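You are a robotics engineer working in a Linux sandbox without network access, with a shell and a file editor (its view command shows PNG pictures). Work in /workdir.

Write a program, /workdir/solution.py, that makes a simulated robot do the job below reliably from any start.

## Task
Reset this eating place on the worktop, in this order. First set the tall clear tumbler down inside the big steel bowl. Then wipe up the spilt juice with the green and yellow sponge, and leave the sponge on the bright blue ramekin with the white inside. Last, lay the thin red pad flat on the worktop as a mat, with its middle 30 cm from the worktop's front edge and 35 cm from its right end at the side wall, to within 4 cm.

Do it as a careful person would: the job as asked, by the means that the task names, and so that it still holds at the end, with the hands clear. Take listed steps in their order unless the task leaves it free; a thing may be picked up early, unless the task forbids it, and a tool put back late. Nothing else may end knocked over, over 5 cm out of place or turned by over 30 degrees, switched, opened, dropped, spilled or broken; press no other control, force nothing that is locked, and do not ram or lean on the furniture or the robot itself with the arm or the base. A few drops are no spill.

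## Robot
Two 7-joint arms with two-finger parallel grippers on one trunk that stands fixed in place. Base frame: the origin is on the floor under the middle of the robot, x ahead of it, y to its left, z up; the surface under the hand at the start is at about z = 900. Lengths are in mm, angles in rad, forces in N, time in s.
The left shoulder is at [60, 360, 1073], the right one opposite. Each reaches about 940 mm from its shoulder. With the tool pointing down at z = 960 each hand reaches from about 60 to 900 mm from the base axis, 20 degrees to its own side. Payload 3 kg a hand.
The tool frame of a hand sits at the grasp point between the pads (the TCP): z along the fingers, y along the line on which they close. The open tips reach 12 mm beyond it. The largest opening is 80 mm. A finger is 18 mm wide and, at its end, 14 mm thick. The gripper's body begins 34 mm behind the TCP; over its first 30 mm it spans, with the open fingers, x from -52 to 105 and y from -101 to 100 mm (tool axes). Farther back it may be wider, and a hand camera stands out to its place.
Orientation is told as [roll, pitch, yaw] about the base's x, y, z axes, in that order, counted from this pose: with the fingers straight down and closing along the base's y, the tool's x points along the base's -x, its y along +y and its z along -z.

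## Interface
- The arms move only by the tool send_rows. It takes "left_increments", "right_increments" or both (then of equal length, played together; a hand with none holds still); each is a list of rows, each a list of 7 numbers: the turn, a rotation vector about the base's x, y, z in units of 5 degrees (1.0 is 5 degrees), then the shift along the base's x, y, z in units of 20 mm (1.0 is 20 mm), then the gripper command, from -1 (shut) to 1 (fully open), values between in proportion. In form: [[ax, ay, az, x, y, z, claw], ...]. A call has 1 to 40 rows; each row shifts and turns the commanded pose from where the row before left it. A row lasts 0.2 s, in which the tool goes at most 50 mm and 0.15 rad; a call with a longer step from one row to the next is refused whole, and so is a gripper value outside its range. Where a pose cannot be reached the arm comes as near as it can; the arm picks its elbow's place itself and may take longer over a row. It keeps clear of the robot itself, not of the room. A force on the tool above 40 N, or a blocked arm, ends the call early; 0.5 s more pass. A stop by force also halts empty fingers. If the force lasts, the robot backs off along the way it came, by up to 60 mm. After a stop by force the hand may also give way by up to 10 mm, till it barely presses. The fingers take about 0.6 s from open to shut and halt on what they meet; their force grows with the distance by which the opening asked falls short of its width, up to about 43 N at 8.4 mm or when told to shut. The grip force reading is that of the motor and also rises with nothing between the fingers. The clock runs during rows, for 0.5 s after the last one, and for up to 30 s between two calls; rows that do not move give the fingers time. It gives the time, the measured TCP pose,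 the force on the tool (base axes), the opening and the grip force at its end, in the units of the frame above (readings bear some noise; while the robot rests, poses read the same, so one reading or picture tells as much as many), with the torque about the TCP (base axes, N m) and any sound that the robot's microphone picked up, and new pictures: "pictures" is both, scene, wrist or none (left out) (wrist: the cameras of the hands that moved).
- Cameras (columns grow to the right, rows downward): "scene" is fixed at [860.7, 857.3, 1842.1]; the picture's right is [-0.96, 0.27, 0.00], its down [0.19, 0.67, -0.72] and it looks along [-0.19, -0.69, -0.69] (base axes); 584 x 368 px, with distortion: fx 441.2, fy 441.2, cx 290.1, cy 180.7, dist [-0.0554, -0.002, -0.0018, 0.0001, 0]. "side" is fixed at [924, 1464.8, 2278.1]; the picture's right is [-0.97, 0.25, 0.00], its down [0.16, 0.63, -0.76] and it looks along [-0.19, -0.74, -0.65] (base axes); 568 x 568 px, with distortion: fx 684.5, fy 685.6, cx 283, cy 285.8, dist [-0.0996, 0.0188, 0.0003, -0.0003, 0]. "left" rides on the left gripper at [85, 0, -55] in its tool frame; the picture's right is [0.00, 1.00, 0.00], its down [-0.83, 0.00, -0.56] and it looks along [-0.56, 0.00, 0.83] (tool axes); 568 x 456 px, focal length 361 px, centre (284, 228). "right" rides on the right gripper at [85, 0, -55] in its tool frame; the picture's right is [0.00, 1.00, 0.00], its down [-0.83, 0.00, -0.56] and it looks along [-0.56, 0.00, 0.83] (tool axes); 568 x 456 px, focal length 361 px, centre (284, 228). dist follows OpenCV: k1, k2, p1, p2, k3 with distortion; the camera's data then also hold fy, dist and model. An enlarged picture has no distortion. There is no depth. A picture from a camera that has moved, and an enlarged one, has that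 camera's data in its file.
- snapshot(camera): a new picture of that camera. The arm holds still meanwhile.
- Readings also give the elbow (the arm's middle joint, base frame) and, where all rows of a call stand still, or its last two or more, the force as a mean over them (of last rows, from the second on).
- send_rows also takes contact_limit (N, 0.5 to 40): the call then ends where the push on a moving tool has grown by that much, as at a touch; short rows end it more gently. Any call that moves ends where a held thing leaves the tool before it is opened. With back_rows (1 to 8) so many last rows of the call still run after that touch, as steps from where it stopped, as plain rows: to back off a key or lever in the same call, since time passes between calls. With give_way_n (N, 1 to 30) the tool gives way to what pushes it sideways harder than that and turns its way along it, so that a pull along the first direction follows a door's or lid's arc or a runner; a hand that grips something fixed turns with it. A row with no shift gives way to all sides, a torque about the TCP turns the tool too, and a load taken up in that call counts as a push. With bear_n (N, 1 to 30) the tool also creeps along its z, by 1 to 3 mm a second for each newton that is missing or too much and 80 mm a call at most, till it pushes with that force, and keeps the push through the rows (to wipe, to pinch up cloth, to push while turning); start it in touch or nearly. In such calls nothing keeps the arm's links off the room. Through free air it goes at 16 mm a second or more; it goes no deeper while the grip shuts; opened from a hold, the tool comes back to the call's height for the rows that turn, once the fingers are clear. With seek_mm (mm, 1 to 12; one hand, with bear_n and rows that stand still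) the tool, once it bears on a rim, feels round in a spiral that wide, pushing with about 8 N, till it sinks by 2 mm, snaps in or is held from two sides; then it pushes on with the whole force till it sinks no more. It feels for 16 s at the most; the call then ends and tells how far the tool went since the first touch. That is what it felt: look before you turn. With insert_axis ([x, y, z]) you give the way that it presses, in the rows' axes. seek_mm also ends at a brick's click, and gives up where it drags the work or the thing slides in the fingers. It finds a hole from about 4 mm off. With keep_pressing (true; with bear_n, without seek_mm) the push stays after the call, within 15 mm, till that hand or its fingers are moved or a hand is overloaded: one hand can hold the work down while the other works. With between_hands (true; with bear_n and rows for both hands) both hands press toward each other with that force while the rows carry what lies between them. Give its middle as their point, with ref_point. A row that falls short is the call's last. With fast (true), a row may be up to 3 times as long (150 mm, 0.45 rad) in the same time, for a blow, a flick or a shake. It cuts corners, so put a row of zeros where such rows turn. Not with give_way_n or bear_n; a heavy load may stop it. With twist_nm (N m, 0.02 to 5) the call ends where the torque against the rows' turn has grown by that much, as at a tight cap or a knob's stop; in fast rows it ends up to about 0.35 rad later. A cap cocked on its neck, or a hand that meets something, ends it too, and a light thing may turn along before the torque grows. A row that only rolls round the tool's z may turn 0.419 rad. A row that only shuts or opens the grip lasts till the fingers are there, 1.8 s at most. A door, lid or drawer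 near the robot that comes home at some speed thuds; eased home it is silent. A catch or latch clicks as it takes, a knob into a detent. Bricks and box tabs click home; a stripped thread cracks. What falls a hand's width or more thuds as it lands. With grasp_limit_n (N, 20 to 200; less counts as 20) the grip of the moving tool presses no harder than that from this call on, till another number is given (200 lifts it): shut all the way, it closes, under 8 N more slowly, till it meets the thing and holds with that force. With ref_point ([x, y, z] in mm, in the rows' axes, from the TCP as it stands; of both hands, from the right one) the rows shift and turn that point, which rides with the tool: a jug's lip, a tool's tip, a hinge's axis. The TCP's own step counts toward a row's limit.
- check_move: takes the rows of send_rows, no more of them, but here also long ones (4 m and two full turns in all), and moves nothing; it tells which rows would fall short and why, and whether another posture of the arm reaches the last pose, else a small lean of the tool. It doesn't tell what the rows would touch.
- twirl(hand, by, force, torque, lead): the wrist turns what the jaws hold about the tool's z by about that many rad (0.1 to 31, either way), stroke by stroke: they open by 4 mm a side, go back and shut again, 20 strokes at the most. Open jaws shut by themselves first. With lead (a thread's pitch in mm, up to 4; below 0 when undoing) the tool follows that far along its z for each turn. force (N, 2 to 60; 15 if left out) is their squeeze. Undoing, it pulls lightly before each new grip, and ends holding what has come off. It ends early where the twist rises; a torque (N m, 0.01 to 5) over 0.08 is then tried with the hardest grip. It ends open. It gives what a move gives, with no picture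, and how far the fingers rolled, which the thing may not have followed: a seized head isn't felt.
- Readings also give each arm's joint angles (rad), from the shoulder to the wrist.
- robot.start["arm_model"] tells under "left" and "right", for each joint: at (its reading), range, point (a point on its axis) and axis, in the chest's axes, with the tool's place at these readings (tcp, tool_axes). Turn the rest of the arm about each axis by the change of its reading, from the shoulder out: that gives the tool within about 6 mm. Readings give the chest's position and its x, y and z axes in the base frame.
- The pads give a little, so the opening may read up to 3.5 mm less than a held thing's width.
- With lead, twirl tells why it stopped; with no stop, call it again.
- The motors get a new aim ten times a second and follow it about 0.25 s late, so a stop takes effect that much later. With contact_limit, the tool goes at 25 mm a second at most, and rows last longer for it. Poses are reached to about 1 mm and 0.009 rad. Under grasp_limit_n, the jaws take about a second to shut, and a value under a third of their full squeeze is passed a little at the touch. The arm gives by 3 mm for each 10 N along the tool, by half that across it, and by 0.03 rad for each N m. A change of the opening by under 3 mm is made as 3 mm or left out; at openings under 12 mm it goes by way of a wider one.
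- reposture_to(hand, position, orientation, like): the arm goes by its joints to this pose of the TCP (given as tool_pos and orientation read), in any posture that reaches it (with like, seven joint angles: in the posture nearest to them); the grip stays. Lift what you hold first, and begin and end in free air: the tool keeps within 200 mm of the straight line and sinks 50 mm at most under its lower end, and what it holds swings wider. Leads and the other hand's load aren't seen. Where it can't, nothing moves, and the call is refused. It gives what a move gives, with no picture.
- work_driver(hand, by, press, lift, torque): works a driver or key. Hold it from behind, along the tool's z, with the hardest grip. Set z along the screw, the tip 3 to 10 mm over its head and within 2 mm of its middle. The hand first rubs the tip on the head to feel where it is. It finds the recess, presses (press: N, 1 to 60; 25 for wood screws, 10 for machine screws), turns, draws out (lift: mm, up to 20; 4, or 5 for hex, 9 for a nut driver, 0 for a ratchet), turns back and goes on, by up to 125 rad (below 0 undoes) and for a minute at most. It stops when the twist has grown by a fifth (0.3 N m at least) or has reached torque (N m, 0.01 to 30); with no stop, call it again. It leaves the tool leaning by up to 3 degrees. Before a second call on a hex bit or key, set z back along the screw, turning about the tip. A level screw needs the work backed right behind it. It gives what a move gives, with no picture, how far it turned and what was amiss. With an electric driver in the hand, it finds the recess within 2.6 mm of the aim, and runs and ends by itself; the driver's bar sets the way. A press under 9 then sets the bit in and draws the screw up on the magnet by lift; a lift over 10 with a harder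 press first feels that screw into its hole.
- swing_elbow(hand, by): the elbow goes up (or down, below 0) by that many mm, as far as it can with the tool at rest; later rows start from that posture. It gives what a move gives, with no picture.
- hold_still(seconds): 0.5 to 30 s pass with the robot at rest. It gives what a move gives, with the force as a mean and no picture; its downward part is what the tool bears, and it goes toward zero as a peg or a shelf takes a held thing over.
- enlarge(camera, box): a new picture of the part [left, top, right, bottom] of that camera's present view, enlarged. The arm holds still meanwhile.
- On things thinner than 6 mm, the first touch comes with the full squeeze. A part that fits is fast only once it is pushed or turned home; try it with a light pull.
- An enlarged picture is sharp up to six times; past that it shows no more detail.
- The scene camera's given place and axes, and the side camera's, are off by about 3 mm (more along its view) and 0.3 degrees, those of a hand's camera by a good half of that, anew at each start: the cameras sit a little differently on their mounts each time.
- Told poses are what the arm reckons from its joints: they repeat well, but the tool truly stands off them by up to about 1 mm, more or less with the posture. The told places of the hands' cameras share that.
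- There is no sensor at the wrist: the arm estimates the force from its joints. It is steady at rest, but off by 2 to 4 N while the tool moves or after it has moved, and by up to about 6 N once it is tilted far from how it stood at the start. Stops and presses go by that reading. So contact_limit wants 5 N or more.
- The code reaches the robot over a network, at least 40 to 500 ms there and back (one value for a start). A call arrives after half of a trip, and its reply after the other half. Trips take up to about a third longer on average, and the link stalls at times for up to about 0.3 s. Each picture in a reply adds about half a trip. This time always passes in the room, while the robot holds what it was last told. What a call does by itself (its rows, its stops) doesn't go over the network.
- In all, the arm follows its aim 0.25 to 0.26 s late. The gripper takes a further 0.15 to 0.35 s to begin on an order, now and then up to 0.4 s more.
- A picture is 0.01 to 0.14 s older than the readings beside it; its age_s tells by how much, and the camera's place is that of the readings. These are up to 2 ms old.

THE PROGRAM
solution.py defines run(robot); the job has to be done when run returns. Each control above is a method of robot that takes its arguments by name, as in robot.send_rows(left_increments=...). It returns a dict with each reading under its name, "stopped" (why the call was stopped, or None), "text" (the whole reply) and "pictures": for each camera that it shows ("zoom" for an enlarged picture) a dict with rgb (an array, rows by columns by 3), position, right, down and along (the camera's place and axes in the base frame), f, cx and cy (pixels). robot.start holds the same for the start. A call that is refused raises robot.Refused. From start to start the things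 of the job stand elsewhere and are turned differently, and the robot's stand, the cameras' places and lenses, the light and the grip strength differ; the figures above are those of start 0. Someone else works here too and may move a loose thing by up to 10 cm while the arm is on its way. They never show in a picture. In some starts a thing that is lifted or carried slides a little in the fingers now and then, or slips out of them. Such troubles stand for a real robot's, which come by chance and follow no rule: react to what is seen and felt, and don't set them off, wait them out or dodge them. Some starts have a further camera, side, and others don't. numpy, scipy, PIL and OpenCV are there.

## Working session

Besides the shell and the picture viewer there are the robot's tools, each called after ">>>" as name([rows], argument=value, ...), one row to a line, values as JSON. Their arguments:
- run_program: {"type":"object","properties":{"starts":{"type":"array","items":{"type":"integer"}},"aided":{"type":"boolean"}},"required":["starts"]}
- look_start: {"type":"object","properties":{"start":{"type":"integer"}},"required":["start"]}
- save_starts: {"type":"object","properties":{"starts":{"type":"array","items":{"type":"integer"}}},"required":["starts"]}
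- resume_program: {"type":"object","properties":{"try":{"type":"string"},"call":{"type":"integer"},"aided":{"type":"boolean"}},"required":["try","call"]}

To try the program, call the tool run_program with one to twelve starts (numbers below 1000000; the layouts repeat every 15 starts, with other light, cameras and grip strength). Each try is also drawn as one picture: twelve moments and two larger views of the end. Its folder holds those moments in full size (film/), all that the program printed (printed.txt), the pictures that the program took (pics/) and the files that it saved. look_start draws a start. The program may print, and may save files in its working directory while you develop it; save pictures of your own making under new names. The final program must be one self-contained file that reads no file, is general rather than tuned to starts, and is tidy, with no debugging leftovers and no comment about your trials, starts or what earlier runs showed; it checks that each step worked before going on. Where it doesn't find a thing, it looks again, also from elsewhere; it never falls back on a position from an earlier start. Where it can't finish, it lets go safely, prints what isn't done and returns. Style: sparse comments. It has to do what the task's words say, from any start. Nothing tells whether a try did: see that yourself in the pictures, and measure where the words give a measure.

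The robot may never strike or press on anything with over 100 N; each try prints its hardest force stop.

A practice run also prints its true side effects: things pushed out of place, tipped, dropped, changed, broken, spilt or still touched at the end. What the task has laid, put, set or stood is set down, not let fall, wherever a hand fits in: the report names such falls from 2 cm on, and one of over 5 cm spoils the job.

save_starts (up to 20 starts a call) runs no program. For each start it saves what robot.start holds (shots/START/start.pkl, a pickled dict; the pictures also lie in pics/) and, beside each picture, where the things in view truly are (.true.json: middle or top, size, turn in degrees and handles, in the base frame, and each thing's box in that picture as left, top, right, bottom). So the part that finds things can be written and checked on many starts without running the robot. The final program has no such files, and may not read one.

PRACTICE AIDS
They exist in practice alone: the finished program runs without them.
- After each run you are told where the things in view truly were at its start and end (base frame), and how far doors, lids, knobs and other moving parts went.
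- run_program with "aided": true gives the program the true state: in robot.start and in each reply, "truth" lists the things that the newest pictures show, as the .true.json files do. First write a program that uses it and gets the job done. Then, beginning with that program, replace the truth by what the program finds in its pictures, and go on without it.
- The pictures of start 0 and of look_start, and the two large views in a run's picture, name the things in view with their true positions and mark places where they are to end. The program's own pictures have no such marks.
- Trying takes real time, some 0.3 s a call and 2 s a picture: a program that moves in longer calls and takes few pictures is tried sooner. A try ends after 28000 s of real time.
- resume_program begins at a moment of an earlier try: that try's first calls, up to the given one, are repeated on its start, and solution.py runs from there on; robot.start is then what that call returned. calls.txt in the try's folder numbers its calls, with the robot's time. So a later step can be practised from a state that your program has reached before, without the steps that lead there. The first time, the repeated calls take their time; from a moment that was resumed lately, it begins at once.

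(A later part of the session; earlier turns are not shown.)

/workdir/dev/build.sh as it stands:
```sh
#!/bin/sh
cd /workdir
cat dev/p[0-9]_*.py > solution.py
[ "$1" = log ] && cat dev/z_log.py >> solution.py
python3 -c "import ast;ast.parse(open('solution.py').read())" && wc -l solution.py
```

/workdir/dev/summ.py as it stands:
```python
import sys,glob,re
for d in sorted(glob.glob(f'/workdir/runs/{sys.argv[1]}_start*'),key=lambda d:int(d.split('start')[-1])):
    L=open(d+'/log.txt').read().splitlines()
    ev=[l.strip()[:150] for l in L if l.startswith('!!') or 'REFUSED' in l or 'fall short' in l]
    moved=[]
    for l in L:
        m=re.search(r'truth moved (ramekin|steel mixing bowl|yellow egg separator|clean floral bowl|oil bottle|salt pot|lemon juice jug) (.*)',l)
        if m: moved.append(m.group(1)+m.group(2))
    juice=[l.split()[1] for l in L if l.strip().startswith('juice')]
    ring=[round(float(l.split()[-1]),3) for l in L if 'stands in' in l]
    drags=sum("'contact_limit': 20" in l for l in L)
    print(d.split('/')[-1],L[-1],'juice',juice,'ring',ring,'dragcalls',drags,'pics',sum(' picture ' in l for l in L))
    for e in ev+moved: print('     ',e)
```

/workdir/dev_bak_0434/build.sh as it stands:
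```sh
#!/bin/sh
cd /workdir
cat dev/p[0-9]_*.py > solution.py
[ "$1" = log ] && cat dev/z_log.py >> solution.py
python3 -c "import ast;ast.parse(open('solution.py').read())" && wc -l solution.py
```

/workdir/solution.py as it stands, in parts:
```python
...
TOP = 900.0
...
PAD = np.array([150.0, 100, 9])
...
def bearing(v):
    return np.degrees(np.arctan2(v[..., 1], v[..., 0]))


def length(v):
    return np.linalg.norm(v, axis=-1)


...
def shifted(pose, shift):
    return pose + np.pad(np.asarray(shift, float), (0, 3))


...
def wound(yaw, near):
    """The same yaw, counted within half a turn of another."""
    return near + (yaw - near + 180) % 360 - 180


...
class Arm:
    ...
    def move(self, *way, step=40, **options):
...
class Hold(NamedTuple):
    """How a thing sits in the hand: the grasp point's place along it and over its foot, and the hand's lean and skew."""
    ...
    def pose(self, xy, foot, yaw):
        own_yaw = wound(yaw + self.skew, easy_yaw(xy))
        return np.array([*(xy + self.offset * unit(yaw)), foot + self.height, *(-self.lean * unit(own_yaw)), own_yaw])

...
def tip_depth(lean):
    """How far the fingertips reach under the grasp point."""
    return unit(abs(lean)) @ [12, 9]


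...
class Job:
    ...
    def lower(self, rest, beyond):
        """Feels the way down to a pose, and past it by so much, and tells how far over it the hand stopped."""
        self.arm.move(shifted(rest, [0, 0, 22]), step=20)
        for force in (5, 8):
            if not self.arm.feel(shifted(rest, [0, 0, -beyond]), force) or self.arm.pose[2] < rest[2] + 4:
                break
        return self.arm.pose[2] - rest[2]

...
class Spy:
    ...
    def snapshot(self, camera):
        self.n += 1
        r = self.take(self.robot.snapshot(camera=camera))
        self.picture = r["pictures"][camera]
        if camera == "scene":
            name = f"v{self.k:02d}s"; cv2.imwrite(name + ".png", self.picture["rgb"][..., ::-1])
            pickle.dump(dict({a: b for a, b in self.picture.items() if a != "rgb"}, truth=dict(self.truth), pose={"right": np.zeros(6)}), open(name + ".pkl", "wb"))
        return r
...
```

>>> run_program(starts=[131,132,133,134,135,136,137,138,139,144,145,149], aided=true)

```text
start 131: the program ran to its end; ended at 224 s after 122 calls; force stops 0; side effects: none; picture: runs/023_start131/film.png
truly, at the start (base frame, mm): cut glass tumbler middle [889.0, -309.0, 959.0], turned -7.0 degrees; steel mixing bowl middle [615.0, 205.0, 953.0], turned 83.0 degrees; sponge middle [553.0, -23.0, 916.0]; ramekin middle [801.0, -28.0, 923.0], turned -127.0 degrees; scouring pad middle [641.0, -410.0, 905.0], turned -43.0 degrees; right end of the worktop top [1065.0, -320.0, 900.0], turned -90.0 degrees
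truly, at the end (base frame, mm): cut glass tumbler middle [615.0, 207.0, 962.0], turned 44.0 degrees; steel mixing bowl middle [615.0, 205.0, 953.0], turned 83.0 degrees; sponge middle [802.0, -28.0, 962.0]; ramekin middle [801.0, -28.0, 923.0], turned -127.0 degrees; scouring pad middle [800.0, -199.0, 905.0], turned -44.0 degrees; right end of the worktop top [1065.0, -320.0, 900.0], turned -90.0 degrees
truly, parts that move: dial turns from 0 (shut) to 355 (open) degrees: 0 at the start, 0 to 0 on the way, 0 at the end; kitchen scale tare button slides from 0 (shut) to 2 (open) mm: -0 at the start, -0 to -0 on the way, -0 at the end
All done.

start 132: the program ran to its end; ended at 251 s after 130 calls; force stops 1, the hardest at 40 N; side effects: none; picture: runs/023_start132/film.png
truly, at the start (base frame, mm): cut glass tumbler middle [796.0, -183.0, 959.0], turned 41.0 degrees; steel mixing bowl middle [492.0, 163.0, 953.0], turned 10.0 degrees; sponge middle [497.0, -56.0, 916.0]; ramekin middle [700.0, 20.0, 923.0], turned -90.0 degrees; scouring pad middle [512.0, -352.0, 905.0], turned -26.0 degrees; right end of the worktop top [965.0, -320.0, 900.0], turned -90.0 degrees; oil bottle cap middle [820.0, 285.0, 1113.0], turned -80.0 degrees; yellow egg separator middle [720.0, 138.0, 944.0], turned -115.0 degrees; clean floral bowl middle [730.0, 160.0, 928.0], turned -90.0 degrees
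truly, at the end (base frame, mm): cut glass tumbler middle [491.0, 161.0, 962.0], turned 77.0 degrees; steel mixing bowl middle [492.0, 163.0, 953.0], turned 10.0 degrees; sponge middle [704.0, 17.0, 962.0]; ramekin middle [700.0, 20.0, 923.0], turned -90.0 degrees; scouring pad middle [700.0, -201.0, 905.0], turned -26.0 degrees; right end of the worktop top [965.0, -320.0, 900.0], turned -90.0 degrees
truly, parts that move: dial turns from 0 (shut) to 355 (open) degrees: 0 at the start, 0 to 0 on the way, 0 at the end; kitchen scale tare button slides from 0 (shut) to 2 (open) mm: -0 at the start, -0 to -0 on the way, -0 at the end
lay the pad in its place: stopped in row 14 (right hand): the force on the tool passed its limit at 40 N (the readings are from after the stop); the commanded pose is now the measured one
All done.

start 133: the program ran to its end; ended at 232 s after 145 calls; force stops 0; side effects: none; picture: runs/023_start133/film.png
truly, at the start (base frame, mm): cut glass tumbler middle [871.0, -304.0, 959.0], turned 154.0 degrees; steel mixing bowl middle [593.0, 193.0, 953.0], turned -8.0 degrees; sponge middle [590.0, -37.0, 916.0]; ramekin middle [925.0, -25.0, 923.0], turned 177.0 degrees; scouring pad middle [601.0, -296.0, 905.0], turned -3.0 degrees; right end of the worktop top [1065.0, -320.0, 900.0], turned -90.0 degrees; yellow egg separator middle [820.0, 138.0, 944.0], turned -115.0 degrees; oil bottle cap middle [920.0, 285.0, 1113.0], turned -80.0 degrees; salt pot middle [800.0, 285.0, 920.0], turned -90.0 degrees; clean floral bowl middle [830.0, 160.0, 928.0], turned -90.0 degrees
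truly, at the end (base frame, mm): cut glass tumbler middle [593.0, 190.0, 962.0], turned -163.0 degrees; steel mixing bowl middle [593.0, 193.0, 953.0], turned -8.0 degrees; sponge middle [928.0, -27.0, 962.0]; ramekin middle [925.0, -25.0, 923.0], turned 177.0 degrees; scouring pad middle [792.0, -200.0, 905.0], turned -3.0 degrees; right end of the worktop top [1065.0, -320.0, 900.0], turned -90.0 degrees
truly, parts that move: dial turns from 0 (shut) to 355 (open) degrees: 0 at the start, 0 to 0 on the way, 0 at the end; kitchen scale tare button slides from 0 (shut) to 2 (open) mm: -0 at the start, -0 to -0 on the way, -0 at the end
All done.

start 134: the program ran to its end; ended at 230 s after 123 calls; force stops 0; side effects: none; picture: runs/023_start134/film.png
truly, at the start (base frame, mm): cut glass tumbler middle [959.0, -193.0, 959.0], turned -116.0 degrees; steel mixing bowl middle [598.0, 156.0, 953.0], turned 4.0 degrees; sponge middle [587.0, -32.0, 916.0]; ramekin middle [791.0, -42.0, 923.0], turned 90.0 degrees; scouring pad middle [816.0, -328.0, 905.0], turned 12.0 degrees; right end of the worktop top [1065.0, -320.0, 900.0], turned -90.0 degrees; oil bottle cap middle [920.0, 285.0, 1113.0], turned -80.0 degrees; yellow egg separator middle [820.0, 138.0, 944.0], turned -115.0 degrees; clean floral bowl middle [830.0, 160.0, 928.0], turned -90.0 degrees; salt pot middle [800.0, 285.0, 920.0], turned -90.0 degrees
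truly, at the end (base frame, mm): cut glass tumbler middle [595.0, 152.0, 962.0], turned -82.0 degrees; steel mixing bowl middle [598.0, 156.0, 953.0], turned 4.0 degrees; sponge middle [792.0, -43.0, 962.0]; ramekin middle [791.0, -42.0, 923.0], turned 90.0 degrees; scouring pad middle [802.0, -195.0, 905.0], turned 12.0 degrees; right end of the worktop top [1065.0, -320.0, 900.0], turned -90.0 degrees
truly, parts that move: dial turns from 0 (shut) to 355 (open) degrees: 0 at the start, 0 to 0 on the way, 0 at the end; kitchen scale tare button slides from 0 (shut) to 2 (open) mm: -0 at the start, -0 to -0 on the way, -0 at the end
All done.

start 135: the program ran to its end; ended at 234 s after 131 calls; force stops 0; side effects: none; picture: runs/023_start135/film.png
truly, at the start (base frame, mm): cut glass tumbler middle [756.0, -277.0, 959.0], turned 153.0 degrees; steel mixing bowl middle [508.0, 276.0, 953.0], turned -77.0 degrees; sponge middle [571.0, 74.0, 916.0]; ramekin middle [700.0, 20.0, 923.0], turned -90.0 degrees; scouring pad middle [537.0, -334.0, 905.0], turned 161.0 degrees; right end of the worktop top [965.0, -320.0, 900.0], turned -90.0 degrees; yellow egg separator middle [720.0, 138.0, 944.0], turned -115.0 degrees; oil bottle cap middle [820.0, 285.0, 1113.0], turned -80.0 degrees; clean floral bowl middle [730.0, 160.0, 928.0], turned -90.0 degrees; salt pot middle [700.0, 285.0, 920.0], turned -90.0 degrees
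truly, at the end (base frame, mm): cut glass tumbler middle [505.0, 270.0, 962.0], turned -159.0 degrees; steel mixing bowl middle [508.0, 276.0, 953.0], turned -77.0 degrees; sponge middle [704.0, 16.0, 962.0]; ramekin middle [700.0, 20.0, 923.0], turned -90.0 degrees; scouring pad middle [693.0, -194.0, 905.0], turned 161.0 degrees; right end of the worktop top [965.0, -320.0, 900.0], turned -90.0 degrees
truly, parts that move: dial turns from 0 (shut) to 355 (open) degrees: 0 at the start, 0 to 0 on the way, 0 at the end; kitchen scale tare button slides from 0 (shut) to 2 (open) mm: -0 at the start, -0 to -0 on the way, -0 at the end
All done.

start 136: the program ran to its end; ended at 238 s after 124 calls; force stops 0; side effects: none; picture: runs/023_start136/film.png
truly, at the start (base frame, mm): cut glass tumbler middle [729.0, -216.0, 959.0], turned -50.0 degrees; steel mixing bowl middle [530.0, 170.0, 953.0], turned -90.0 degrees; sponge middle [577.0, -6.0, 916.0]; ramekin middle [700.0, 20.0, 923.0], turned -90.0 degrees; scouring pad middle [460.0, -332.0, 905.0], turned 54.0 degrees; right end of the worktop top [965.0, -320.0, 900.0], turned -90.0 degrees; oil bottle cap middle [820.0, 285.0, 1113.0], turned -80.0 degrees; yellow egg separator middle [720.0, 138.0, 944.0], turned -115.0 degrees; clean floral bowl middle [730.0, 160.0, 928.0], turned -90.0 degrees; salt pot middle [700.0, 285.0, 920.0], turned -90.0 degrees; oil bottle middle [820.0, 285.0, 1009.0], turned -80.0 degrees
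truly, at the end (base frame, mm): cut glass tumbler middle [530.0, 171.0, 962.0], turned -22.0 degrees; steel mixing bowl middle [530.0, 170.0, 953.0], turned -90.0 degrees; sponge middle [704.0, 17.0, 962.0]; ramekin middle [700.0, 20.0, 923.0], turned -90.0 degrees; scouring pad middle [698.0, -192.0, 905.0], turned 54.0 degrees; right end of the worktop top [965.0, -320.0, 900.0], turned -90.0 degrees
truly, parts that move: dial turns from 0 (shut) to 355 (open) degrees: 0 at the start, 0 to 0 on the way, 0 at the end; kitchen scale tare button slides from 0 (shut) to 2 (open) mm: -0 at the start, -0 to -0 on the way, -0 at the end
All done.

start 137: the program ran to its end; ended at 182 s after 119 calls; force stops 0; side effects: none; picture: runs/023_start137/film.png
truly, at the start (base frame, mm): cut glass tumbler middle [898.0, -296.0, 959.0], turned -146.0 degrees; steel mixing bowl middle [541.0, 168.0, 953.0], turned 94.0 degrees; sponge middle [534.0, -37.0, 916.0]; ramekin middle [750.0, 20.0, 923.0], turned -90.0 degrees; scouring pad middle [714.0, -360.0, 905.0], turned -113.0 degrees; right end of the worktop top [1015.0, -320.0, 900.0], turned -90.0 degrees; yellow egg separator middle [770.0, 138.0, 944.0], turned -115.0 degrees; oil bottle cap middle [870.0, 285.0, 1113.0], turned -80.0 degrees; clean floral bowl middle [780.0, 160.0, 928.0], turned -90.0 degrees; salt pot middle [750.0, 285.0, 920.0], turned -90.0 degrees; oil bottle middle [870.0, 285.0, 1009.0], turned -80.0 degrees; lemon juice jug middle [765.0, 395.0, 940.0], turned 110.0 degrees
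truly, at the end (base frame, mm): cut glass tumbler middle [540.0, 167.0, 962.0], turned -104.0 degrees; steel mixing bowl middle [541.0, 168.0, 953.0], turned 94.0 degrees; sponge middle [747.0, 19.0, 962.0]; ramekin middle [750.0, 20.0, 923.0], turned -90.0 degrees; scouring pad middle [752.0, -195.0, 905.0], turned -113.0 degrees; right end of the worktop top [1015.0, -320.0, 900.0], turned -90.0 degrees
truly, parts that move: dial turns from 0 (shut) to 355 (open) degrees: 0 at the start, 0 to 0 on the way, 0 at the end; kitchen scale tare button slides from 0 (shut) to 2 (open) mm: -0 at the start, -0 to -0 on the way, -0 at the end
All done.

start 138: the program ran to its end; ended at 257 s after 149 calls; force stops 0; side effects: none; picture: runs/023_start138/film.png
truly, at the start (base frame, mm): cut glass tumbler middle [764.0, -226.0, 959.0], turned -38.0 degrees; steel mixing bowl middle [504.0, 157.0, 953.0], turned -179.0 degrees; sponge middle [461.0, -49.0, 916.0]; ramekin middle [733.0, -39.0, 923.0], turned -170.0 degrees; scouring pad middle [606.0, -412.0, 905.0], turned -128.0 degrees; right end of the worktop top [965.0, -320.0, 900.0], turned -90.0 degrees; oil bottle cap middle [820.0, 285.0, 1113.0], turned -80.0 degrees; yellow egg separator middle [720.0, 138.0, 944.0], turned -115.0 degrees; clean floral bowl middle [730.0, 160.0, 928.0], turned -90.0 degrees; salt pot middle [700.0, 285.0, 920.0], turned -90.0 degrees; oil bottle middle [820.0, 285.0, 1009.0], turned -80.0 degrees; lemon juice jug middle [715.0, 395.0, 940.0], turned 110.0 degrees
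truly, at the end (base frame, mm): cut glass tumbler middle [504.0, 156.0, 962.0], turned -3.0 degrees; steel mixing bowl middle [504.0, 157.0, 953.0], turned -179.0 degrees; sponge middle [735.0, -40.0, 962.0]; ramekin middle [733.0, -39.0, 923.0], turned -170.0 degrees; scouring pad middle [702.0, -194.0, 905.0], turned -128.0 degrees; right end of the worktop top [965.0, -320.0, 900.0], turned -90.0 degrees
truly, parts that move: dial turns from 0 (shut) to 355 (open) degrees: 0 at the start, 0 to 0 on the way, 0 at the end; kitchen scale tare button slides from 0 (shut) to 2 (open) mm: -0 at the start, -0 to -0 on the way, -0 at the end
set the tumbler in the bowl: stopped in row 4 (right hand): the held thing left the tool; the commanded pose is now the measured one
All done.

start 139: the program ran to its end; ended at 178 s after 119 calls; force stops 0; side effects: none; picture: runs/023_start139/film.png
truly, at the start (base frame, mm): cut glass tumbler middle [881.0, -288.0, 959.0], turned 40.0 degrees; steel mixing bowl middle [580.0, 170.0, 953.0], turned -90.0 degrees; sponge middle [548.0, -54.0, 916.0]; ramekin middle [750.0, 20.0, 923.0], turned -90.0 degrees; scouring pad middle [548.0, -359.0, 905.0], turned 143.0 degrees; right end of the worktop top [1015.0, -320.0, 900.0], turned -90.0 degrees
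truly, at the end (base frame, mm): cut glass tumbler middle [576.0, 173.0, 962.0], turned 81.0 degrees; steel mixing bowl middle [580.0, 170.0, 953.0], turned -90.0 degrees; sponge middle [757.0, 14.0, 962.0]; ramekin middle [750.0, 20.0, 923.0], turned -90.0 degrees; scouring pad middle [747.0, -202.0, 905.0], turned 143.0 degrees; right end of the worktop top [1015.0, -320.0, 900.0], turned -90.0 degrees
truly, parts that move: dial turns from 0 (shut) to 355 (open) degrees: 0 at the start, 0 to 0 on the way, 0 at the end; kitchen scale tare button slides from 0 (shut) to 2 (open) mm: -0 at the start, -0 to -0 on the way, -0 at the end
All done.

start 144: the program ran to its end; ended at 259 s after 163 calls; force stops 1, the hardest at 40 N; side effects: none; picture: runs/023_start144/film.png
truly, at the start (base frame, mm): cut glass tumbler middle [803.0, -354.0, 959.0], turned 80.0 degrees; steel mixing bowl middle [503.0, 247.0, 953.0], turned 164.0 degrees; sponge middle [455.0, -89.0, 916.0]; ramekin middle [700.0, -30.0, 923.0], turned -90.0 degrees; scouring pad middle [467.0, -474.0, 905.0], turned -49.0 degrees; right end of the worktop top [965.0, -370.0, 900.0], turned -90.0 degrees; oil bottle cap middle [820.0, 235.0, 1113.0], turned -80.0 degrees; yellow egg separator middle [720.0, 88.0, 944.0], turned -115.0 degrees; salt pot middle [700.0, 235.0, 920.0], turned -90.0 degrees; clean floral bowl middle [730.0, 110.0, 928.0], turned -90.0 degrees; oil bottle middle [820.0, 235.0, 1009.0], turned -80.0 degrees; lemon juice jug middle [715.0, 345.0, 940.0], turned 110.0 degrees
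truly, at the end (base frame, mm): cut glass tumbler middle [502.0, 246.0, 962.0], turned 133.0 degrees; steel mixing bowl middle [503.0, 247.0, 953.0], turned 164.0 degrees; sponge middle [699.0, -35.0, 962.0]; ramekin middle [700.0, -30.0, 923.0], turned -90.0 degrees; scouring pad middle [700.0, -248.0, 905.0], turned -49.0 degrees; right end of the worktop top [965.0, -370.0, 900.0], turned -90.0 degrees
truly, parts that move: dial turns from 0 (shut) to 355 (open) degrees: 0 at the start, 0 to 0 on the way, 0 at the end; kitchen scale tare button slides from 0 (shut) to 2 (open) mm: -0 at the start, -0 to -0 on the way, -0 at the end
set the tumbler in the bowl: the tumbler has been moved
lay the pad in its place: stopped in row 6 (right hand): the force on the tool passed its limit at 40 N (the readings are from after the stop); the commanded pose is now the measured one
All done.

start 145: the program ran to its end; ended at 201 s after 119 calls; force stops 0; side effects: none; picture: runs/023_start145/film.png
truly, at the start (base frame, mm): cut glass tumbler middle [778.0, -183.0, 959.0], turned -123.0 degrees; steel mixing bowl middle [562.0, 175.0, 953.0], turned -90.0 degrees; sponge middle [571.0, -15.0, 916.0]; ramekin middle [750.0, 20.0, 923.0], turned -90.0 degrees; scouring pad middle [555.0, -437.0, 905.0], turned -32.0 degrees; right end of the worktop top [1015.0, -320.0, 900.0], turned -90.0 degrees
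truly, at the end (base frame, mm): cut glass tumbler middle [560.0, 172.0, 962.0], turned -90.0 degrees; steel mixing bowl middle [562.0, 175.0, 953.0], turned -90.0 degrees; sponge middle [756.0, 16.0, 962.0]; ramekin middle [750.0, 20.0, 923.0], turned -90.0 degrees; scouring pad middle [744.0, -197.0, 905.0], turned -32.0 degrees; right end of the worktop top [1015.0, -320.0, 900.0], turned -90.0 degrees
truly, parts that move: dial turns from 0 (shut) to 355 (open) degrees: 0 at the start, 0 to 0 on the way, 0 at the end; kitchen scale tare button slides from 0 (shut) to 2 (open) mm: -0 at the start, -0 to -0 on the way, -0 at the end
All done.

start 149: the program ran to its end; ended at 230 s after 123 calls; force stops 0; side effects: none; picture: runs/023_start149/film.png
truly, at the start (base frame, mm): cut glass tumbler middle [959.0, -193.0, 959.0], turned -116.0 degrees; steel mixing bowl middle [598.0, 156.0, 953.0], turned 4.0 degrees; sponge middle [587.0, -32.0, 916.0]; ramekin middle [791.0, -42.0, 923.0], turned 90.0 degrees; scouring pad middle [816.0, -328.0, 905.0], turned 12.0 degrees; right end of the worktop top [1065.0, -320.0, 900.0], turned -90.0 degrees
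truly, at the end (base frame, mm): cut glass tumbler middle [599.0, 153.0, 962.0], turned -83.0 degrees; steel mixing bowl middle [598.0, 156.0, 953.0], turned 4.0 degrees; sponge middle [789.0, -45.0, 962.0]; ramekin middle [791.0, -42.0, 923.0], turned 90.0 degrees; scouring pad middle [801.0, -204.0, 905.0], turned 12.0 degrees; right end of the worktop top [1065.0, -320.0, 900.0], turned -90.0 degrees
truly, parts that move: dial turns from 0 (shut) to 355 (open) degrees: 0 at the start, 0 to 0 on the way, 0 at the end; kitchen scale tare button slides from 0 (shut) to 2 (open) mm: -0 at the start, -0 to -0 on the way, -0 at the end
All done.
```

```bash
cd /workdir; python3 dev/summ.py 023 | cut -c1-170; for s in 132 144; do grep -B5 -A2 "passed its limit" runs/023_start$s/log.txt | cut -c1-200; echo; done; grep -h -B1 "contact_limit': 20" runs/02[123]_start*/log.txt | grep "contact_limit': 5" | sed 's/.*: 5} //' | cut -d']' -f1 | awk '{print $3}' | sort -n | tr '\n' ' '
```

```text
023_start131 elbow min y -376.1 juice ['1449', '0'] ring [0.105] dragcalls 3 pics 22
023_start132 elbow min y -367.9 juice ['1444', '0'] ring [0.106] dragcalls 4 pics 24
      !! stopped in row 14 (right hand): the force on the tool passed its limit at 40 N (the readings are from after the stop); the commanded pose is now th
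      yellow egg separator[720.0, 138.0, 944.0] -> [721.0, 144.0, 944.0] tilt 0
023_start133 elbow min y -367.1 juice ['1476', '0'] ring [0.104] dragcalls 3 pics 24
023_start134 elbow min y -355.9 juice ['1475', '0'] ring [0.071] dragcalls 2 pics 22
023_start135 elbow min y -365.0 juice ['1494', '0'] ring [0.122] dragcalls 3 pics 23
023_start136 elbow min y -376.9 juice ['1391', '0'] ring [0.086] dragcalls 3 pics 24
      yellow egg separator[720.0, 138.0, 944.0] -> [721.0, 145.0, 944.0] tilt 0
023_start137 elbow min y -365.8 juice ['1409', '0'] ring [0.097] dragcalls 2 pics 22
      yellow egg separator[770.0, 138.0, 944.0] -> [773.0, 149.0, 944.0] tilt 0
023_start138 elbow min y -406.0 juice ['1431', '0'] ring [0.102] dragcalls 3 pics 25
      !! stopped in row 4 (right hand): the held thing left the tool; the commanded pose is now the measured one
023_start139 elbow min y -369.0 juice ['1384', '0'] ring [0.108] dragcalls 3 pics 22
023_start144 elbow min y -378.9 juice ['1452', '0'] ring [0.109] dragcalls 4 pics 29
      !! the tumbler has been moved
      !! stopped in row 6 (right hand): the force on the tool passed its limit at 40 N (the readings are from after the stop); the commanded pose is now the
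      yellow egg separator[720.0, 88.0, 944.0] -> [721.0, 89.0, 949.0] tilt 10
      yellow egg separator[721.0, 89.0, 949.0] -> [721.0, 88.0, 944.0] tilt 0
023_start145 elbow min y -397.9 juice ['1393', '0'] ring [0.089] dragcalls 3 pics 22
023_start149 elbow min y -362.0 juice ['1495', '0'] ring [0.071] dragcalls 2 pics 22
 97 picture v19
      look ('pad',) pad[ 1.4 -0.2] 0.4s
 98 t=177.8 r rows 5 {} [513.8, -351.7, 971.6] [ -0.   0. 154.] F [0.9, -0.6, 0.9] w 20.5 gf 0.1 el [99.1, -364.1, 1397.0] q3 -0.115  
 99 t=179.2 r rows 2 {} [512.8, -351.9, 943.0] [ -0.  -0. 154.] F [-0.6, -1.0, 1.4] w 20.5 gf 0.1 el [118.2, -362.0, 1394.0] q3 -0.119  
100 t=181.8 r rows 8 {'contact_limit': 5} [513.7, -352.5, 920.4] [  0.   0. 153.] F [0.5, -0.1, 0.7] w 20.5 gf 0.0 el [134.1, -359.9, 1391.1] q3 -0.119 stopped in row 8 (right hand): the force on the 
101 t=185.4 r rows 36 {'contact_limit': 20} [553.8, -317.6, 920.4] [  0.   0. 153.] F [1.7, -0.9, 2.0] w 20.5 gf 0.0 el [167.1, -348.8, 1380.9] q3 -0.082 stopped in row 14 (right hand): the force on t
      truth moved scouring pad [512.0, -352.0, 904.0] -> [543.0, -328.0, 904.0] tilt 0
!! stopped in row 14 (right hand): the force on the tool passed its limit at 40 N (the readings are from after the stop); the commanded pose is now the measured one
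102 t=188.1 r rows 9 {} [553.9, -318.1, 1088.7] [ -0.   0. 153.] F [0.9, -0.1, 0.3] w 20.5 gf 0.1 el [87.8, -361.8, 1398.0] q3 -0.077  
103 t=189.7 r rows 3 {} [554.1, -317.3, 1144.8] [ -0.   0. 153.] F [1.5, -1.0, 0.7] w 20.5 gf 0.1 el [77.9, -363.2, 1398.9] q3 -0.075  

129 picture v24
      look ('pad',) pad[ 1.4 -0.2] 0.6s
130 t=194.8 r rows 5 {} [468.6, -474.3, 971.0] [  0.   0. -49.] F [-0.4, 0.2, -0.9] w 37.9 gf 0.0 el [70.0, -366.9, 1398.9] q3 -0.061  
131 t=195.8 r rows 2 {} [468.3, -473.8, 943.0] [  0.  -0. -49.] F [-0.3, 0.9, -0.1] w 19.9 gf 0.0 el [89.1, -371.9, 1398.1] q3 -0.063  
132 t=198.4 r rows 8 {'contact_limit': 5} [469.0, -473.6, 918.8] [ -0.  -0. -49.] F [0.8, 1.6, 1.0] w 19.9 gf 0.1 el [109.1, -376.0, 1396.1] q3 -0.063 stopped in row 8 (right hand): the force on the t
133 t=200.1 r rows 36 {'contact_limit': 20} [479.1, -465.1, 919.1] [ -0.  -0. -49.] F [-0.4, 1.5, 0.8] w 19.9 gf 0.0 el [114.9, -374.8, 1394.9] q3 -0.049 stopped in row 6 (right hand): the force on th
      truth moved scouring pad [467.0, -474.0, 903.0] -> [477.0, -467.0, 903.0] tilt 0
!! stopped in row 6 (right hand): the force on the tool passed its limit at 40 N (the readings are from after the stop); the commanded pose is now the measured one
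134 t=202.4 r rows 9 {} [478.2, -464.7, 1087.0] [ -0.  -0. -49.] F [-0.5, 0.6, -1.9] w 19.9 gf 0.0 el [23.9, -356.0, 1398.3] q3 -0.04  
135 t=203.8 r rows 3 {} [478.8, -465.4, 1144.9] [ -0.  -0. -49.] F [-0.8, 0.7, -1.2] w 19.9 gf 0.1 el [13.9, -354.0, 1396.2] q3 -0.04  

918.8 919.0 919.3 919.5 919.7 919.7 919.7 919.7 919.8 919.8 919.8 919.9 919.9 919.9 919.9 919.9 919.9 919.9 920.0 920.0 920.0 920.0 920.1 920.1 920.1 920.1 920.1 920.1 920.2 920.2 920.2 920.2 920.2 920.3 920.3 920.3 920.3 920.3 920.4 920.4 920.4 920.5 920.5 920.5 920.6 920.7 920.8 920.8 920.8 920.8 920.8 920.8 920.9 920.9 920.9 921.0 921.0 921.0 921.0 921.0 921.0 921.1 921.2 921.2 922.4 922.5 923.0 923.1 923.2 923.3 946.8 
```

```bash
cd /workdir; cat dev/r1.py; ls runs/023_start132/film; sed -n '100,112p' runs/023_start132/calls.txt | cut -c1-300; grep -A14 "== set the tumbler" runs/023_start144/log.txt | cut -c1-200 | head -40
```

```text
def run(robot):
    spy = Spy(robot)
    spy.start = dict(robot.start, pictures={**robot.snapshot(camera="right")["pictures"], **robot.snapshot(camera="left")["pictures"]})
    job = Job(spy)
    job.seek("worktop"); job.travel(SURVEY[1]); job.look()
    for name, step in (("park", job.park_sponge), ("pad", job.lay_pad), ("clear", job.withdraw)):
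        print(name, job.attempt(name, step, robot.Refused))
00_0s.png
01_18s.png
02_36s.png
03_54s.png
04_66s.png
05_83s.png
06_112s.png
07_135s.png
08_159s.png
09_188s.png
10_224s.png
11_251s.png
100 181.8 s send_rows
101 185.4 s send_rows
102 188.1 s send_rows
103 189.7 s send_rows
104 193.2 s send_rows
105 196.0 s send_rows
106 198.8 s send_rows
107 201.5 s send_rows
108 202.1 s snapshot
109 203.7 s check_move
110 206.2 s send_rows
111 206.6 s snapshot
112 209.2 s send_rows
== set the tumbler in the bowl
  9 t=15.7 r rows 9 {} [679.1, -255.9, 1228.0] [0. 3. 0.] F [-1.2, 0.3, -2.0] w 80.1 gf 0.1 el [226.0, -328.9, 1352.0] q3 -0.063  
 10 t=17.2 r rows 4 {} [739.6, -354.9, 1188.8] [-0. -0.  0.] F [-0.7, 0.7, -0.6] w 80.1 gf 0.1 el [263.9, -350.9, 1327.9] q3 -0.113  
 11 picture v04
      look ('tumbler',) tumbler[1.5 0.3] 1.1s
 12 check 14 every row is in reach
      choose 15 (11.7, array([ 802.2, -353.7, 1006.3,   35. ,    0.3,  180.5]), 80.0, (np.float64(2.294305745404184), np.float64(106.27660817715596), 35, 0.0), 'gap', np.float64(115.3)) 0.0s
 13 t=20.9 r rows 9 {} [744.7, -354.5, 1178.6] [-5. -6. 42.] F [-1.1, 0.6, -0.7] w 80.1 gf 0.2 el [236.0, -357.0, 1348.0] q3 -0.028  
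 14 t=23.3 r rows 9 {} [751.2, -354.4, 1165.6] [-19.   2.  96.] F [0.1, 0.3, -0.8] w 80.1 gf 0.0 el [209.2, -362.0, 1363.0] q3 0.065  
 15 t=25.8 r rows 9 {} [757.9, -354.9, 1151.1] [-15.  25. 147.] F [0.2, -2.0, 0.4] w 80.1 gf 0.1 el [196.0, -365.8, 1370.2] q3 0.148  
 16 t=27.7 r rows 7 {} [762.0, -353.5, 1064.5] [  -0.   35. -180.] F [-0.9, -1.1, 0.4] w 80.1 gf 0.1 el [220.2, -373.2, 1356.9] q3 0.183  
      truth moved cut glass tumbler [803.0, -354.0, 959.0] -> [807.0, -353.0, 959.0] tilt 0
      truth moved cut glass tumbler [807.0, -353.0, 959.0] -> [819.0, -349.0, 959.0] tilt 0
 17 picture v05
      look ('tumbler',) tumbler[-8.1 -2. ] 1.0s
--
== set the tumbler in the bowl
 28 t=50.5 r rows 9 {} [749.6, -317.6, 1192.0] [ 1. -8.  0.] F [0.6, 0.5, -0.4] w 80.1 gf 0.1 el [245.0, -358.9, 1341.9] q3 0.164  
 29 t=51.5 r rows 2 {} [784.0, -325.4, 1168.8] [  0. -12.   0.] F [0.2, 0.6, -0.9] w 80.1 gf 0.1 el [264.0, -361.2, 1328.2] q3 0.155  
 30 picture v07
      look ('tumbler',) tumbler[1.9 1.3] 1.1s
 31 check 14 every row is in reach
      choose 15 (11.7, array([ 897.6, -322.8, 1006.3,   35. ,    1.6,  182.5]), 80.0, (np.float64(2.294305745404184), np.float64(106.27660817715596), 35, 0.0), 'gap', np.float64(115.3)) 0.0s
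 32 t=55.1 r rows 9 {} [800.8, -325.9, 1164.6] [-12. -13.  44.] F [-0.8, -1.1, -0.7] w 80.1 gf 0.1 el [264.0, -368.9, 1328.0] q3 0.246  
 33 t=56.2 repo right [800.6, -325.7, 1164.8] el [263.0, -358.9, 1328.9] q3 0.105 
 34 t=58.6 r rows 9 {} [822.8, -325.6, 1156.1] [-24.   2.  97.] F [-0.6, -0.5, 0.1] w 80.1 gf 0.1 el [267.0, -368.9, 1325.0] q3 0.232  
 35 t=59.6 repo right [823.0, -325.3, 1156.5] el [267.1, -358.2, 1326.0] q3 0.087 
 36 t=62.0 r rows 9 {} [844.3, -324.9, 1148.5] [-17.  27. 149.] F [1.1, -0.9, 0.0] w 80.1 gf 0.0 el [272.9, -371.0, 1320.0] q3 0.237  
 37 t=62.9 repo right [844.1, -325.7, 1148.7] el [272.0, -359.0, 1321.0] q3 0.098 
 38 t=64.9 r rows 7 {} [857.9, -324.1, 1064.3] [   0.   35. -177.] F [-0.6, -1.1, 0.1] w 80.1 gf 0.0 el [294.1, -370.0, 1301.1] q3 0.175  
 39 picture v08
```

```bash
cd /workdir; cat > dev/r2.py <<'E'


def run(robot):
    spy = Spy(robot)
    spy.start = dict(robot.start, pictures={**robot.snapshot(camera="right")["pictures"], **robot.snapshot(camera="left")["pictures"]})
    job = Job(spy); arm = job.arm
    arm.opening = 20
    arm.move(shifted(arm.pose, [0, 0, 60]), step=10)
    ends = [np.array([520., -370]), np.array([740., -230])]
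    k = 0
    for lean, press, opening, rel in CONFIGS:
        stops, hand, padd = 0, 0, 0
        for rep in range(REPS):
            xy = np.array(spy.truth["scouring pad"]["centre"][:2])
            aim = max(ends, key=lambda e: length(e - xy))
            yaw = wound(bearing(ends[1] - ends[0]) + rel, 45)
            hold = Hold(PAD, 0, PAD[2] + tip_depth(lean), lean)
            start = hold.pose(xy, TOP, yaw); end = hold.pose(aim, TOP, yaw)
            arm.opening = opening
            arm.move(shifted(start, [0, 0, 40]), step=25)
            over = job.lower(start, 6)
            level = [0, 0, min(over, 0) - press]
            try:
                arm.move(shifted(start, level), shifted(end, level), step=5, contact_limit=20)
            except Setback as e:
                stops += 1
            hand += length(arm.pose[:2] - xy)
            arm.move(shifted(arm.pose, [0, 0, 25]), step=10)
            spy.snapshot(camera="scene"); spy.snapshot(camera="right")
            padd += length(np.array(spy.truth["scouring pad"]["centre"][:2]) - xy)
        print(lean, press, opening, rel, "stops", stops, "hand", round(hand), "pad", round(padd))
E
sh dev/build.sh log; cat dev/r2.py >> solution.py; cat >> solution.py <<'E'
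REPS = 8
CONFIGS = [(0, 3, 20, 120), (0, 3, 20, 0), (0, 3, 20, 90), (20, 3, 20, 0), (20, 3, 20, 90), (0, 3, 50, 120), (0, 3, 0, 120), (0, 0, 20, 120)]
E
```

```text
1153 solution.py
```

>>> resume_program(try="023_start132", call=100, aided=true)

```text
start 132: the program ran to its end; ended at 1378 s after 510 calls; force stops 8, the hardest at 40 N; side effects: none; picture: runs/024_start132/film.png
truly, at the start (base frame, mm): cut glass tumbler middle [796.0, -183.0, 959.0], turned 41.0 degrees; steel mixing bowl middle [492.0, 163.0, 953.0], turned 10.0 degrees; sponge middle [497.0, -56.0, 916.0]; ramekin middle [700.0, 20.0, 923.0], turned -90.0 degrees; scouring pad middle [512.0, -352.0, 905.0], turned -26.0 degrees; right end of the worktop top [965.0, -320.0, 900.0], turned -90.0 degrees; oil bottle cap middle [820.0, 285.0, 1113.0], turned -80.0 degrees; yellow egg separator middle [720.0, 138.0, 944.0], turned -115.0 degrees; clean floral bowl middle [730.0, 160.0, 928.0], turned -90.0 degrees
truly, at the end (base frame, mm): cut glass tumbler middle [491.0, 161.0, 962.0], turned 77.0 degrees; steel mixing bowl middle [492.0, 163.0, 953.0], turned 10.0 degrees; sponge middle [704.0, 17.0, 962.0]; ramekin middle [700.0, 20.0, 923.0], turned -90.0 degrees; scouring pad middle [585.0, -329.0, 905.0], turned -22.0 degrees; right end of the worktop top [965.0, -320.0, 900.0], turned -90.0 degrees
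truly, parts that move: dial turns from 0 (shut) to 355 (open) degrees: 0 at the start, 0 to 0 on the way, 0 at the end; kitchen scale tare button slides from 0 (shut) to 2 (open) mm: -0 at the start, -0 to -0 on the way, -0 at the end
0 3 20 120 stops 1 hand 1664 pad 1475
0 3 20 0 stops 3 hand 1240 pad 1118
0 3 20 90 stops 0 hand 1853 pad 1653
20 3 20 0 stops 0 hand 1903 pad 1725
20 3 20 90 stops 0 hand 1903 pad 1731
0 3 50 120 stops 3 hand 1224 pad 1089
0 3 0 120 stops 1 hand 1831 pad 1648
0 0 20 120 stops 0 hand 1487 pad 745
```

```bash
cd /workdir; sh dev/build.sh log; cat dev/r2.py >> solution.py; cat >> solution.py <<'E'
REPS = 10
CONFIGS = [(20, 3, 20, 120), (20, 3, 20, 30), (20, 1.5, 20, 0), (10, 3, 20, 0), (10, 3, 20, 120), (35, 3, 20, 150), (35, 1.5, 20, 90), (-15, 3, 20, 0)]
E
```

```text
1153 solution.py
```

>>> resume_program(try="023_start132", call=100, aided=true)

```text
start 132: the program crashed; ended at 1203 s after 418 calls; force stops 1, the hardest at 40 N; side effects: none; picture: runs/025_start132/film.png
truly, at the start (base frame, mm): cut glass tumbler middle [796.0, -183.0, 959.0], turned 41.0 degrees; steel mixing bowl middle [492.0, 163.0, 953.0], turned 10.0 degrees; sponge middle [497.0, -56.0, 916.0]; ramekin middle [700.0, 20.0, 923.0], turned -90.0 degrees; scouring pad middle [512.0, -352.0, 905.0], turned -26.0 degrees; right end of the worktop top [965.0, -320.0, 900.0], turned -90.0 degrees; oil bottle cap middle [820.0, 285.0, 1113.0], turned -80.0 degrees; yellow egg separator middle [720.0, 138.0, 944.0], turned -115.0 degrees; clean floral bowl middle [730.0, 160.0, 928.0], turned -90.0 degrees
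truly, at the end (base frame, mm): cut glass tumbler middle [491.0, 161.0, 962.0], turned 77.0 degrees; steel mixing bowl middle [492.0, 163.0, 953.0], turned 10.0 degrees; sponge middle [704.0, 17.0, 962.0]; ramekin middle [700.0, 20.0, 923.0], turned -90.0 degrees; scouring pad middle [537.0, -359.0, 905.0], turned -21.0 degrees; right end of the worktop top [965.0, -320.0, 900.0], turned -90.0 degrees
truly, parts that move: dial turns from 0 (shut) to 355 (open) degrees: 0 at the start, 0 to 0 on the way, 0 at the end; kitchen scale tare button slides from 0 (shut) to 2 (open) mm: -0 at the start, -0 to -0 on the way, -0 at the end
20 3 20 120 stops 1 hand 2205 pad 2036
20 3 20 30 stops 0 hand 2394 pad 2178
20 1.5 20 0 stops 0 hand 2264 pad 1886
10 3 20 0 stops 0 hand 2344 pad 2127
10 3 20 120 stops 0 hand 2394 pad 2178
Traceback (most recent call last):
  File "solution.py", line 1174, in run
    over = job.lower(start, 6)
  File "solution.py", line 772, in lower
    self.arm.move(shifted(rest, [0, 0, 22]), step=20)
    ~~~~~~~~~~~~~^^^^^^^^^^^^^^^^^^^^^^^^^^^^^^^^^^^^
  File "solution.py", line 518, in move
    raise Setback(stopped or "the arm fell short")
<run_path>.Setback: stopped in row 1 (right hand): the arm was blocked (forearm on something outside); the commanded pose is now the measured one
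```

```bash
cd /workdir; tail -9 runs/025_start132/log.txt | cut -c1-220; grep -B3 "passed its" runs/025_start132/log.txt | cut -c1-200
```

```text
408 t=1179.8 r rows 8 {'contact_limit': 5} [723.3, -245.4, 923.7] [   0.   35. -178.] F [0.7, -0.4, 2.0] w 20.5 gf 0.1 el [268.0, -335.0, 1322.9] q3 -0.059 stopped in row 8 (right hand): the force on the tool changed by 
409 t=1188.0 r rows 36 {'contact_limit': 20} [575.8, -335.9, 921.6] [  -0.   35. -177.] F [0.9, 0.2, 3.8] w 20.5 gf 0.0 el [189.9, -324.9, 1371.0] q3 -0.908  
      truth moved scouring pad [723.0, -245.0, 904.0] -> [588.0, -327.0, 903.0] tilt 0
410 t=1191.5 r rows 13 {'contact_limit': 20} [520.9, -369.9, 920.6] [   0.   35. -178.] F [3.4, 0.4, 8.1] w 20.5 gf 0.2 el [160.9, -333.0, 1382.0] q3 -1.354  
      truth moved scouring pad [588.0, -327.0, 903.0] -> [537.0, -358.0, 903.0] tilt 0
411 t=1193.0 r rows 3 {} [520.7, -370.2, 944.6] [   0.   35. -178.] F [-0.1, -0.9, 0.2] w 20.5 gf 0.0 el [135.1, -341.0, 1390.1] q3 -1.937  
414 t=1196.1 r rows 2 {} [537.7, -359.2, 964.2] [  -0.   35. -177.] F [-0.8, 0.8, 0.5] w 20.5 gf 0.1 el [140.2, -354.0, 1388.9] q3 -1.808  
415 t=1199.8 repo right [537.3, -359.4, 963.7] el [123.0, -382.1, 1392.9] q3 -0.363 
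416 t=1202.4 r rows 1 {} [539.3, -361.7, 973.4] [   1.   36. -177.] F [-0.2, -0.7, 1.4] w 20.5 gf 0.1 el [108.0, -428.1, 1389.1] q3 -1.225 stopped in row 1 (right hand): the arm was blocked (forearm on something outside)
 66 t=346.8 r rows 2 {} [538.0, -358.6, 964.2] [  0.  20. 153.] F [0.0, 0.0, -1.0] w 20.5 gf 0.1 el [101.0, -357.9, 1396.7] q3 0.052  
 67 t=348.0 r rows 1 {} [537.9, -359.6, 945.4] [  0.  20. 152.] F [-0.2, 0.3, 2.7] w 20.5 gf 0.1 el [116.0, -360.0, 1395.0] q3 0.054  
 68 t=350.6 r rows 8 {'contact_limit': 5} [538.1, -358.8, 923.0] [  0.  20. 152.] F [-0.2, 0.2, 2.1] w 20.5 gf 0.1 el [136.0, -362.1, 1391.0] q3 0.056 stopped in row 8 (right hand): the force on the t
 69 t=354.5 r rows 36 {'contact_limit': 20} [589.2, -326.1, 921.4] [  0.  20. 152.] F [-0.9, -0.2, 5.2] w 20.5 gf 0.1 el [177.0, -358.0, 1378.2] q3 0.094 stopped in row 15 (right hand): the force on t
```

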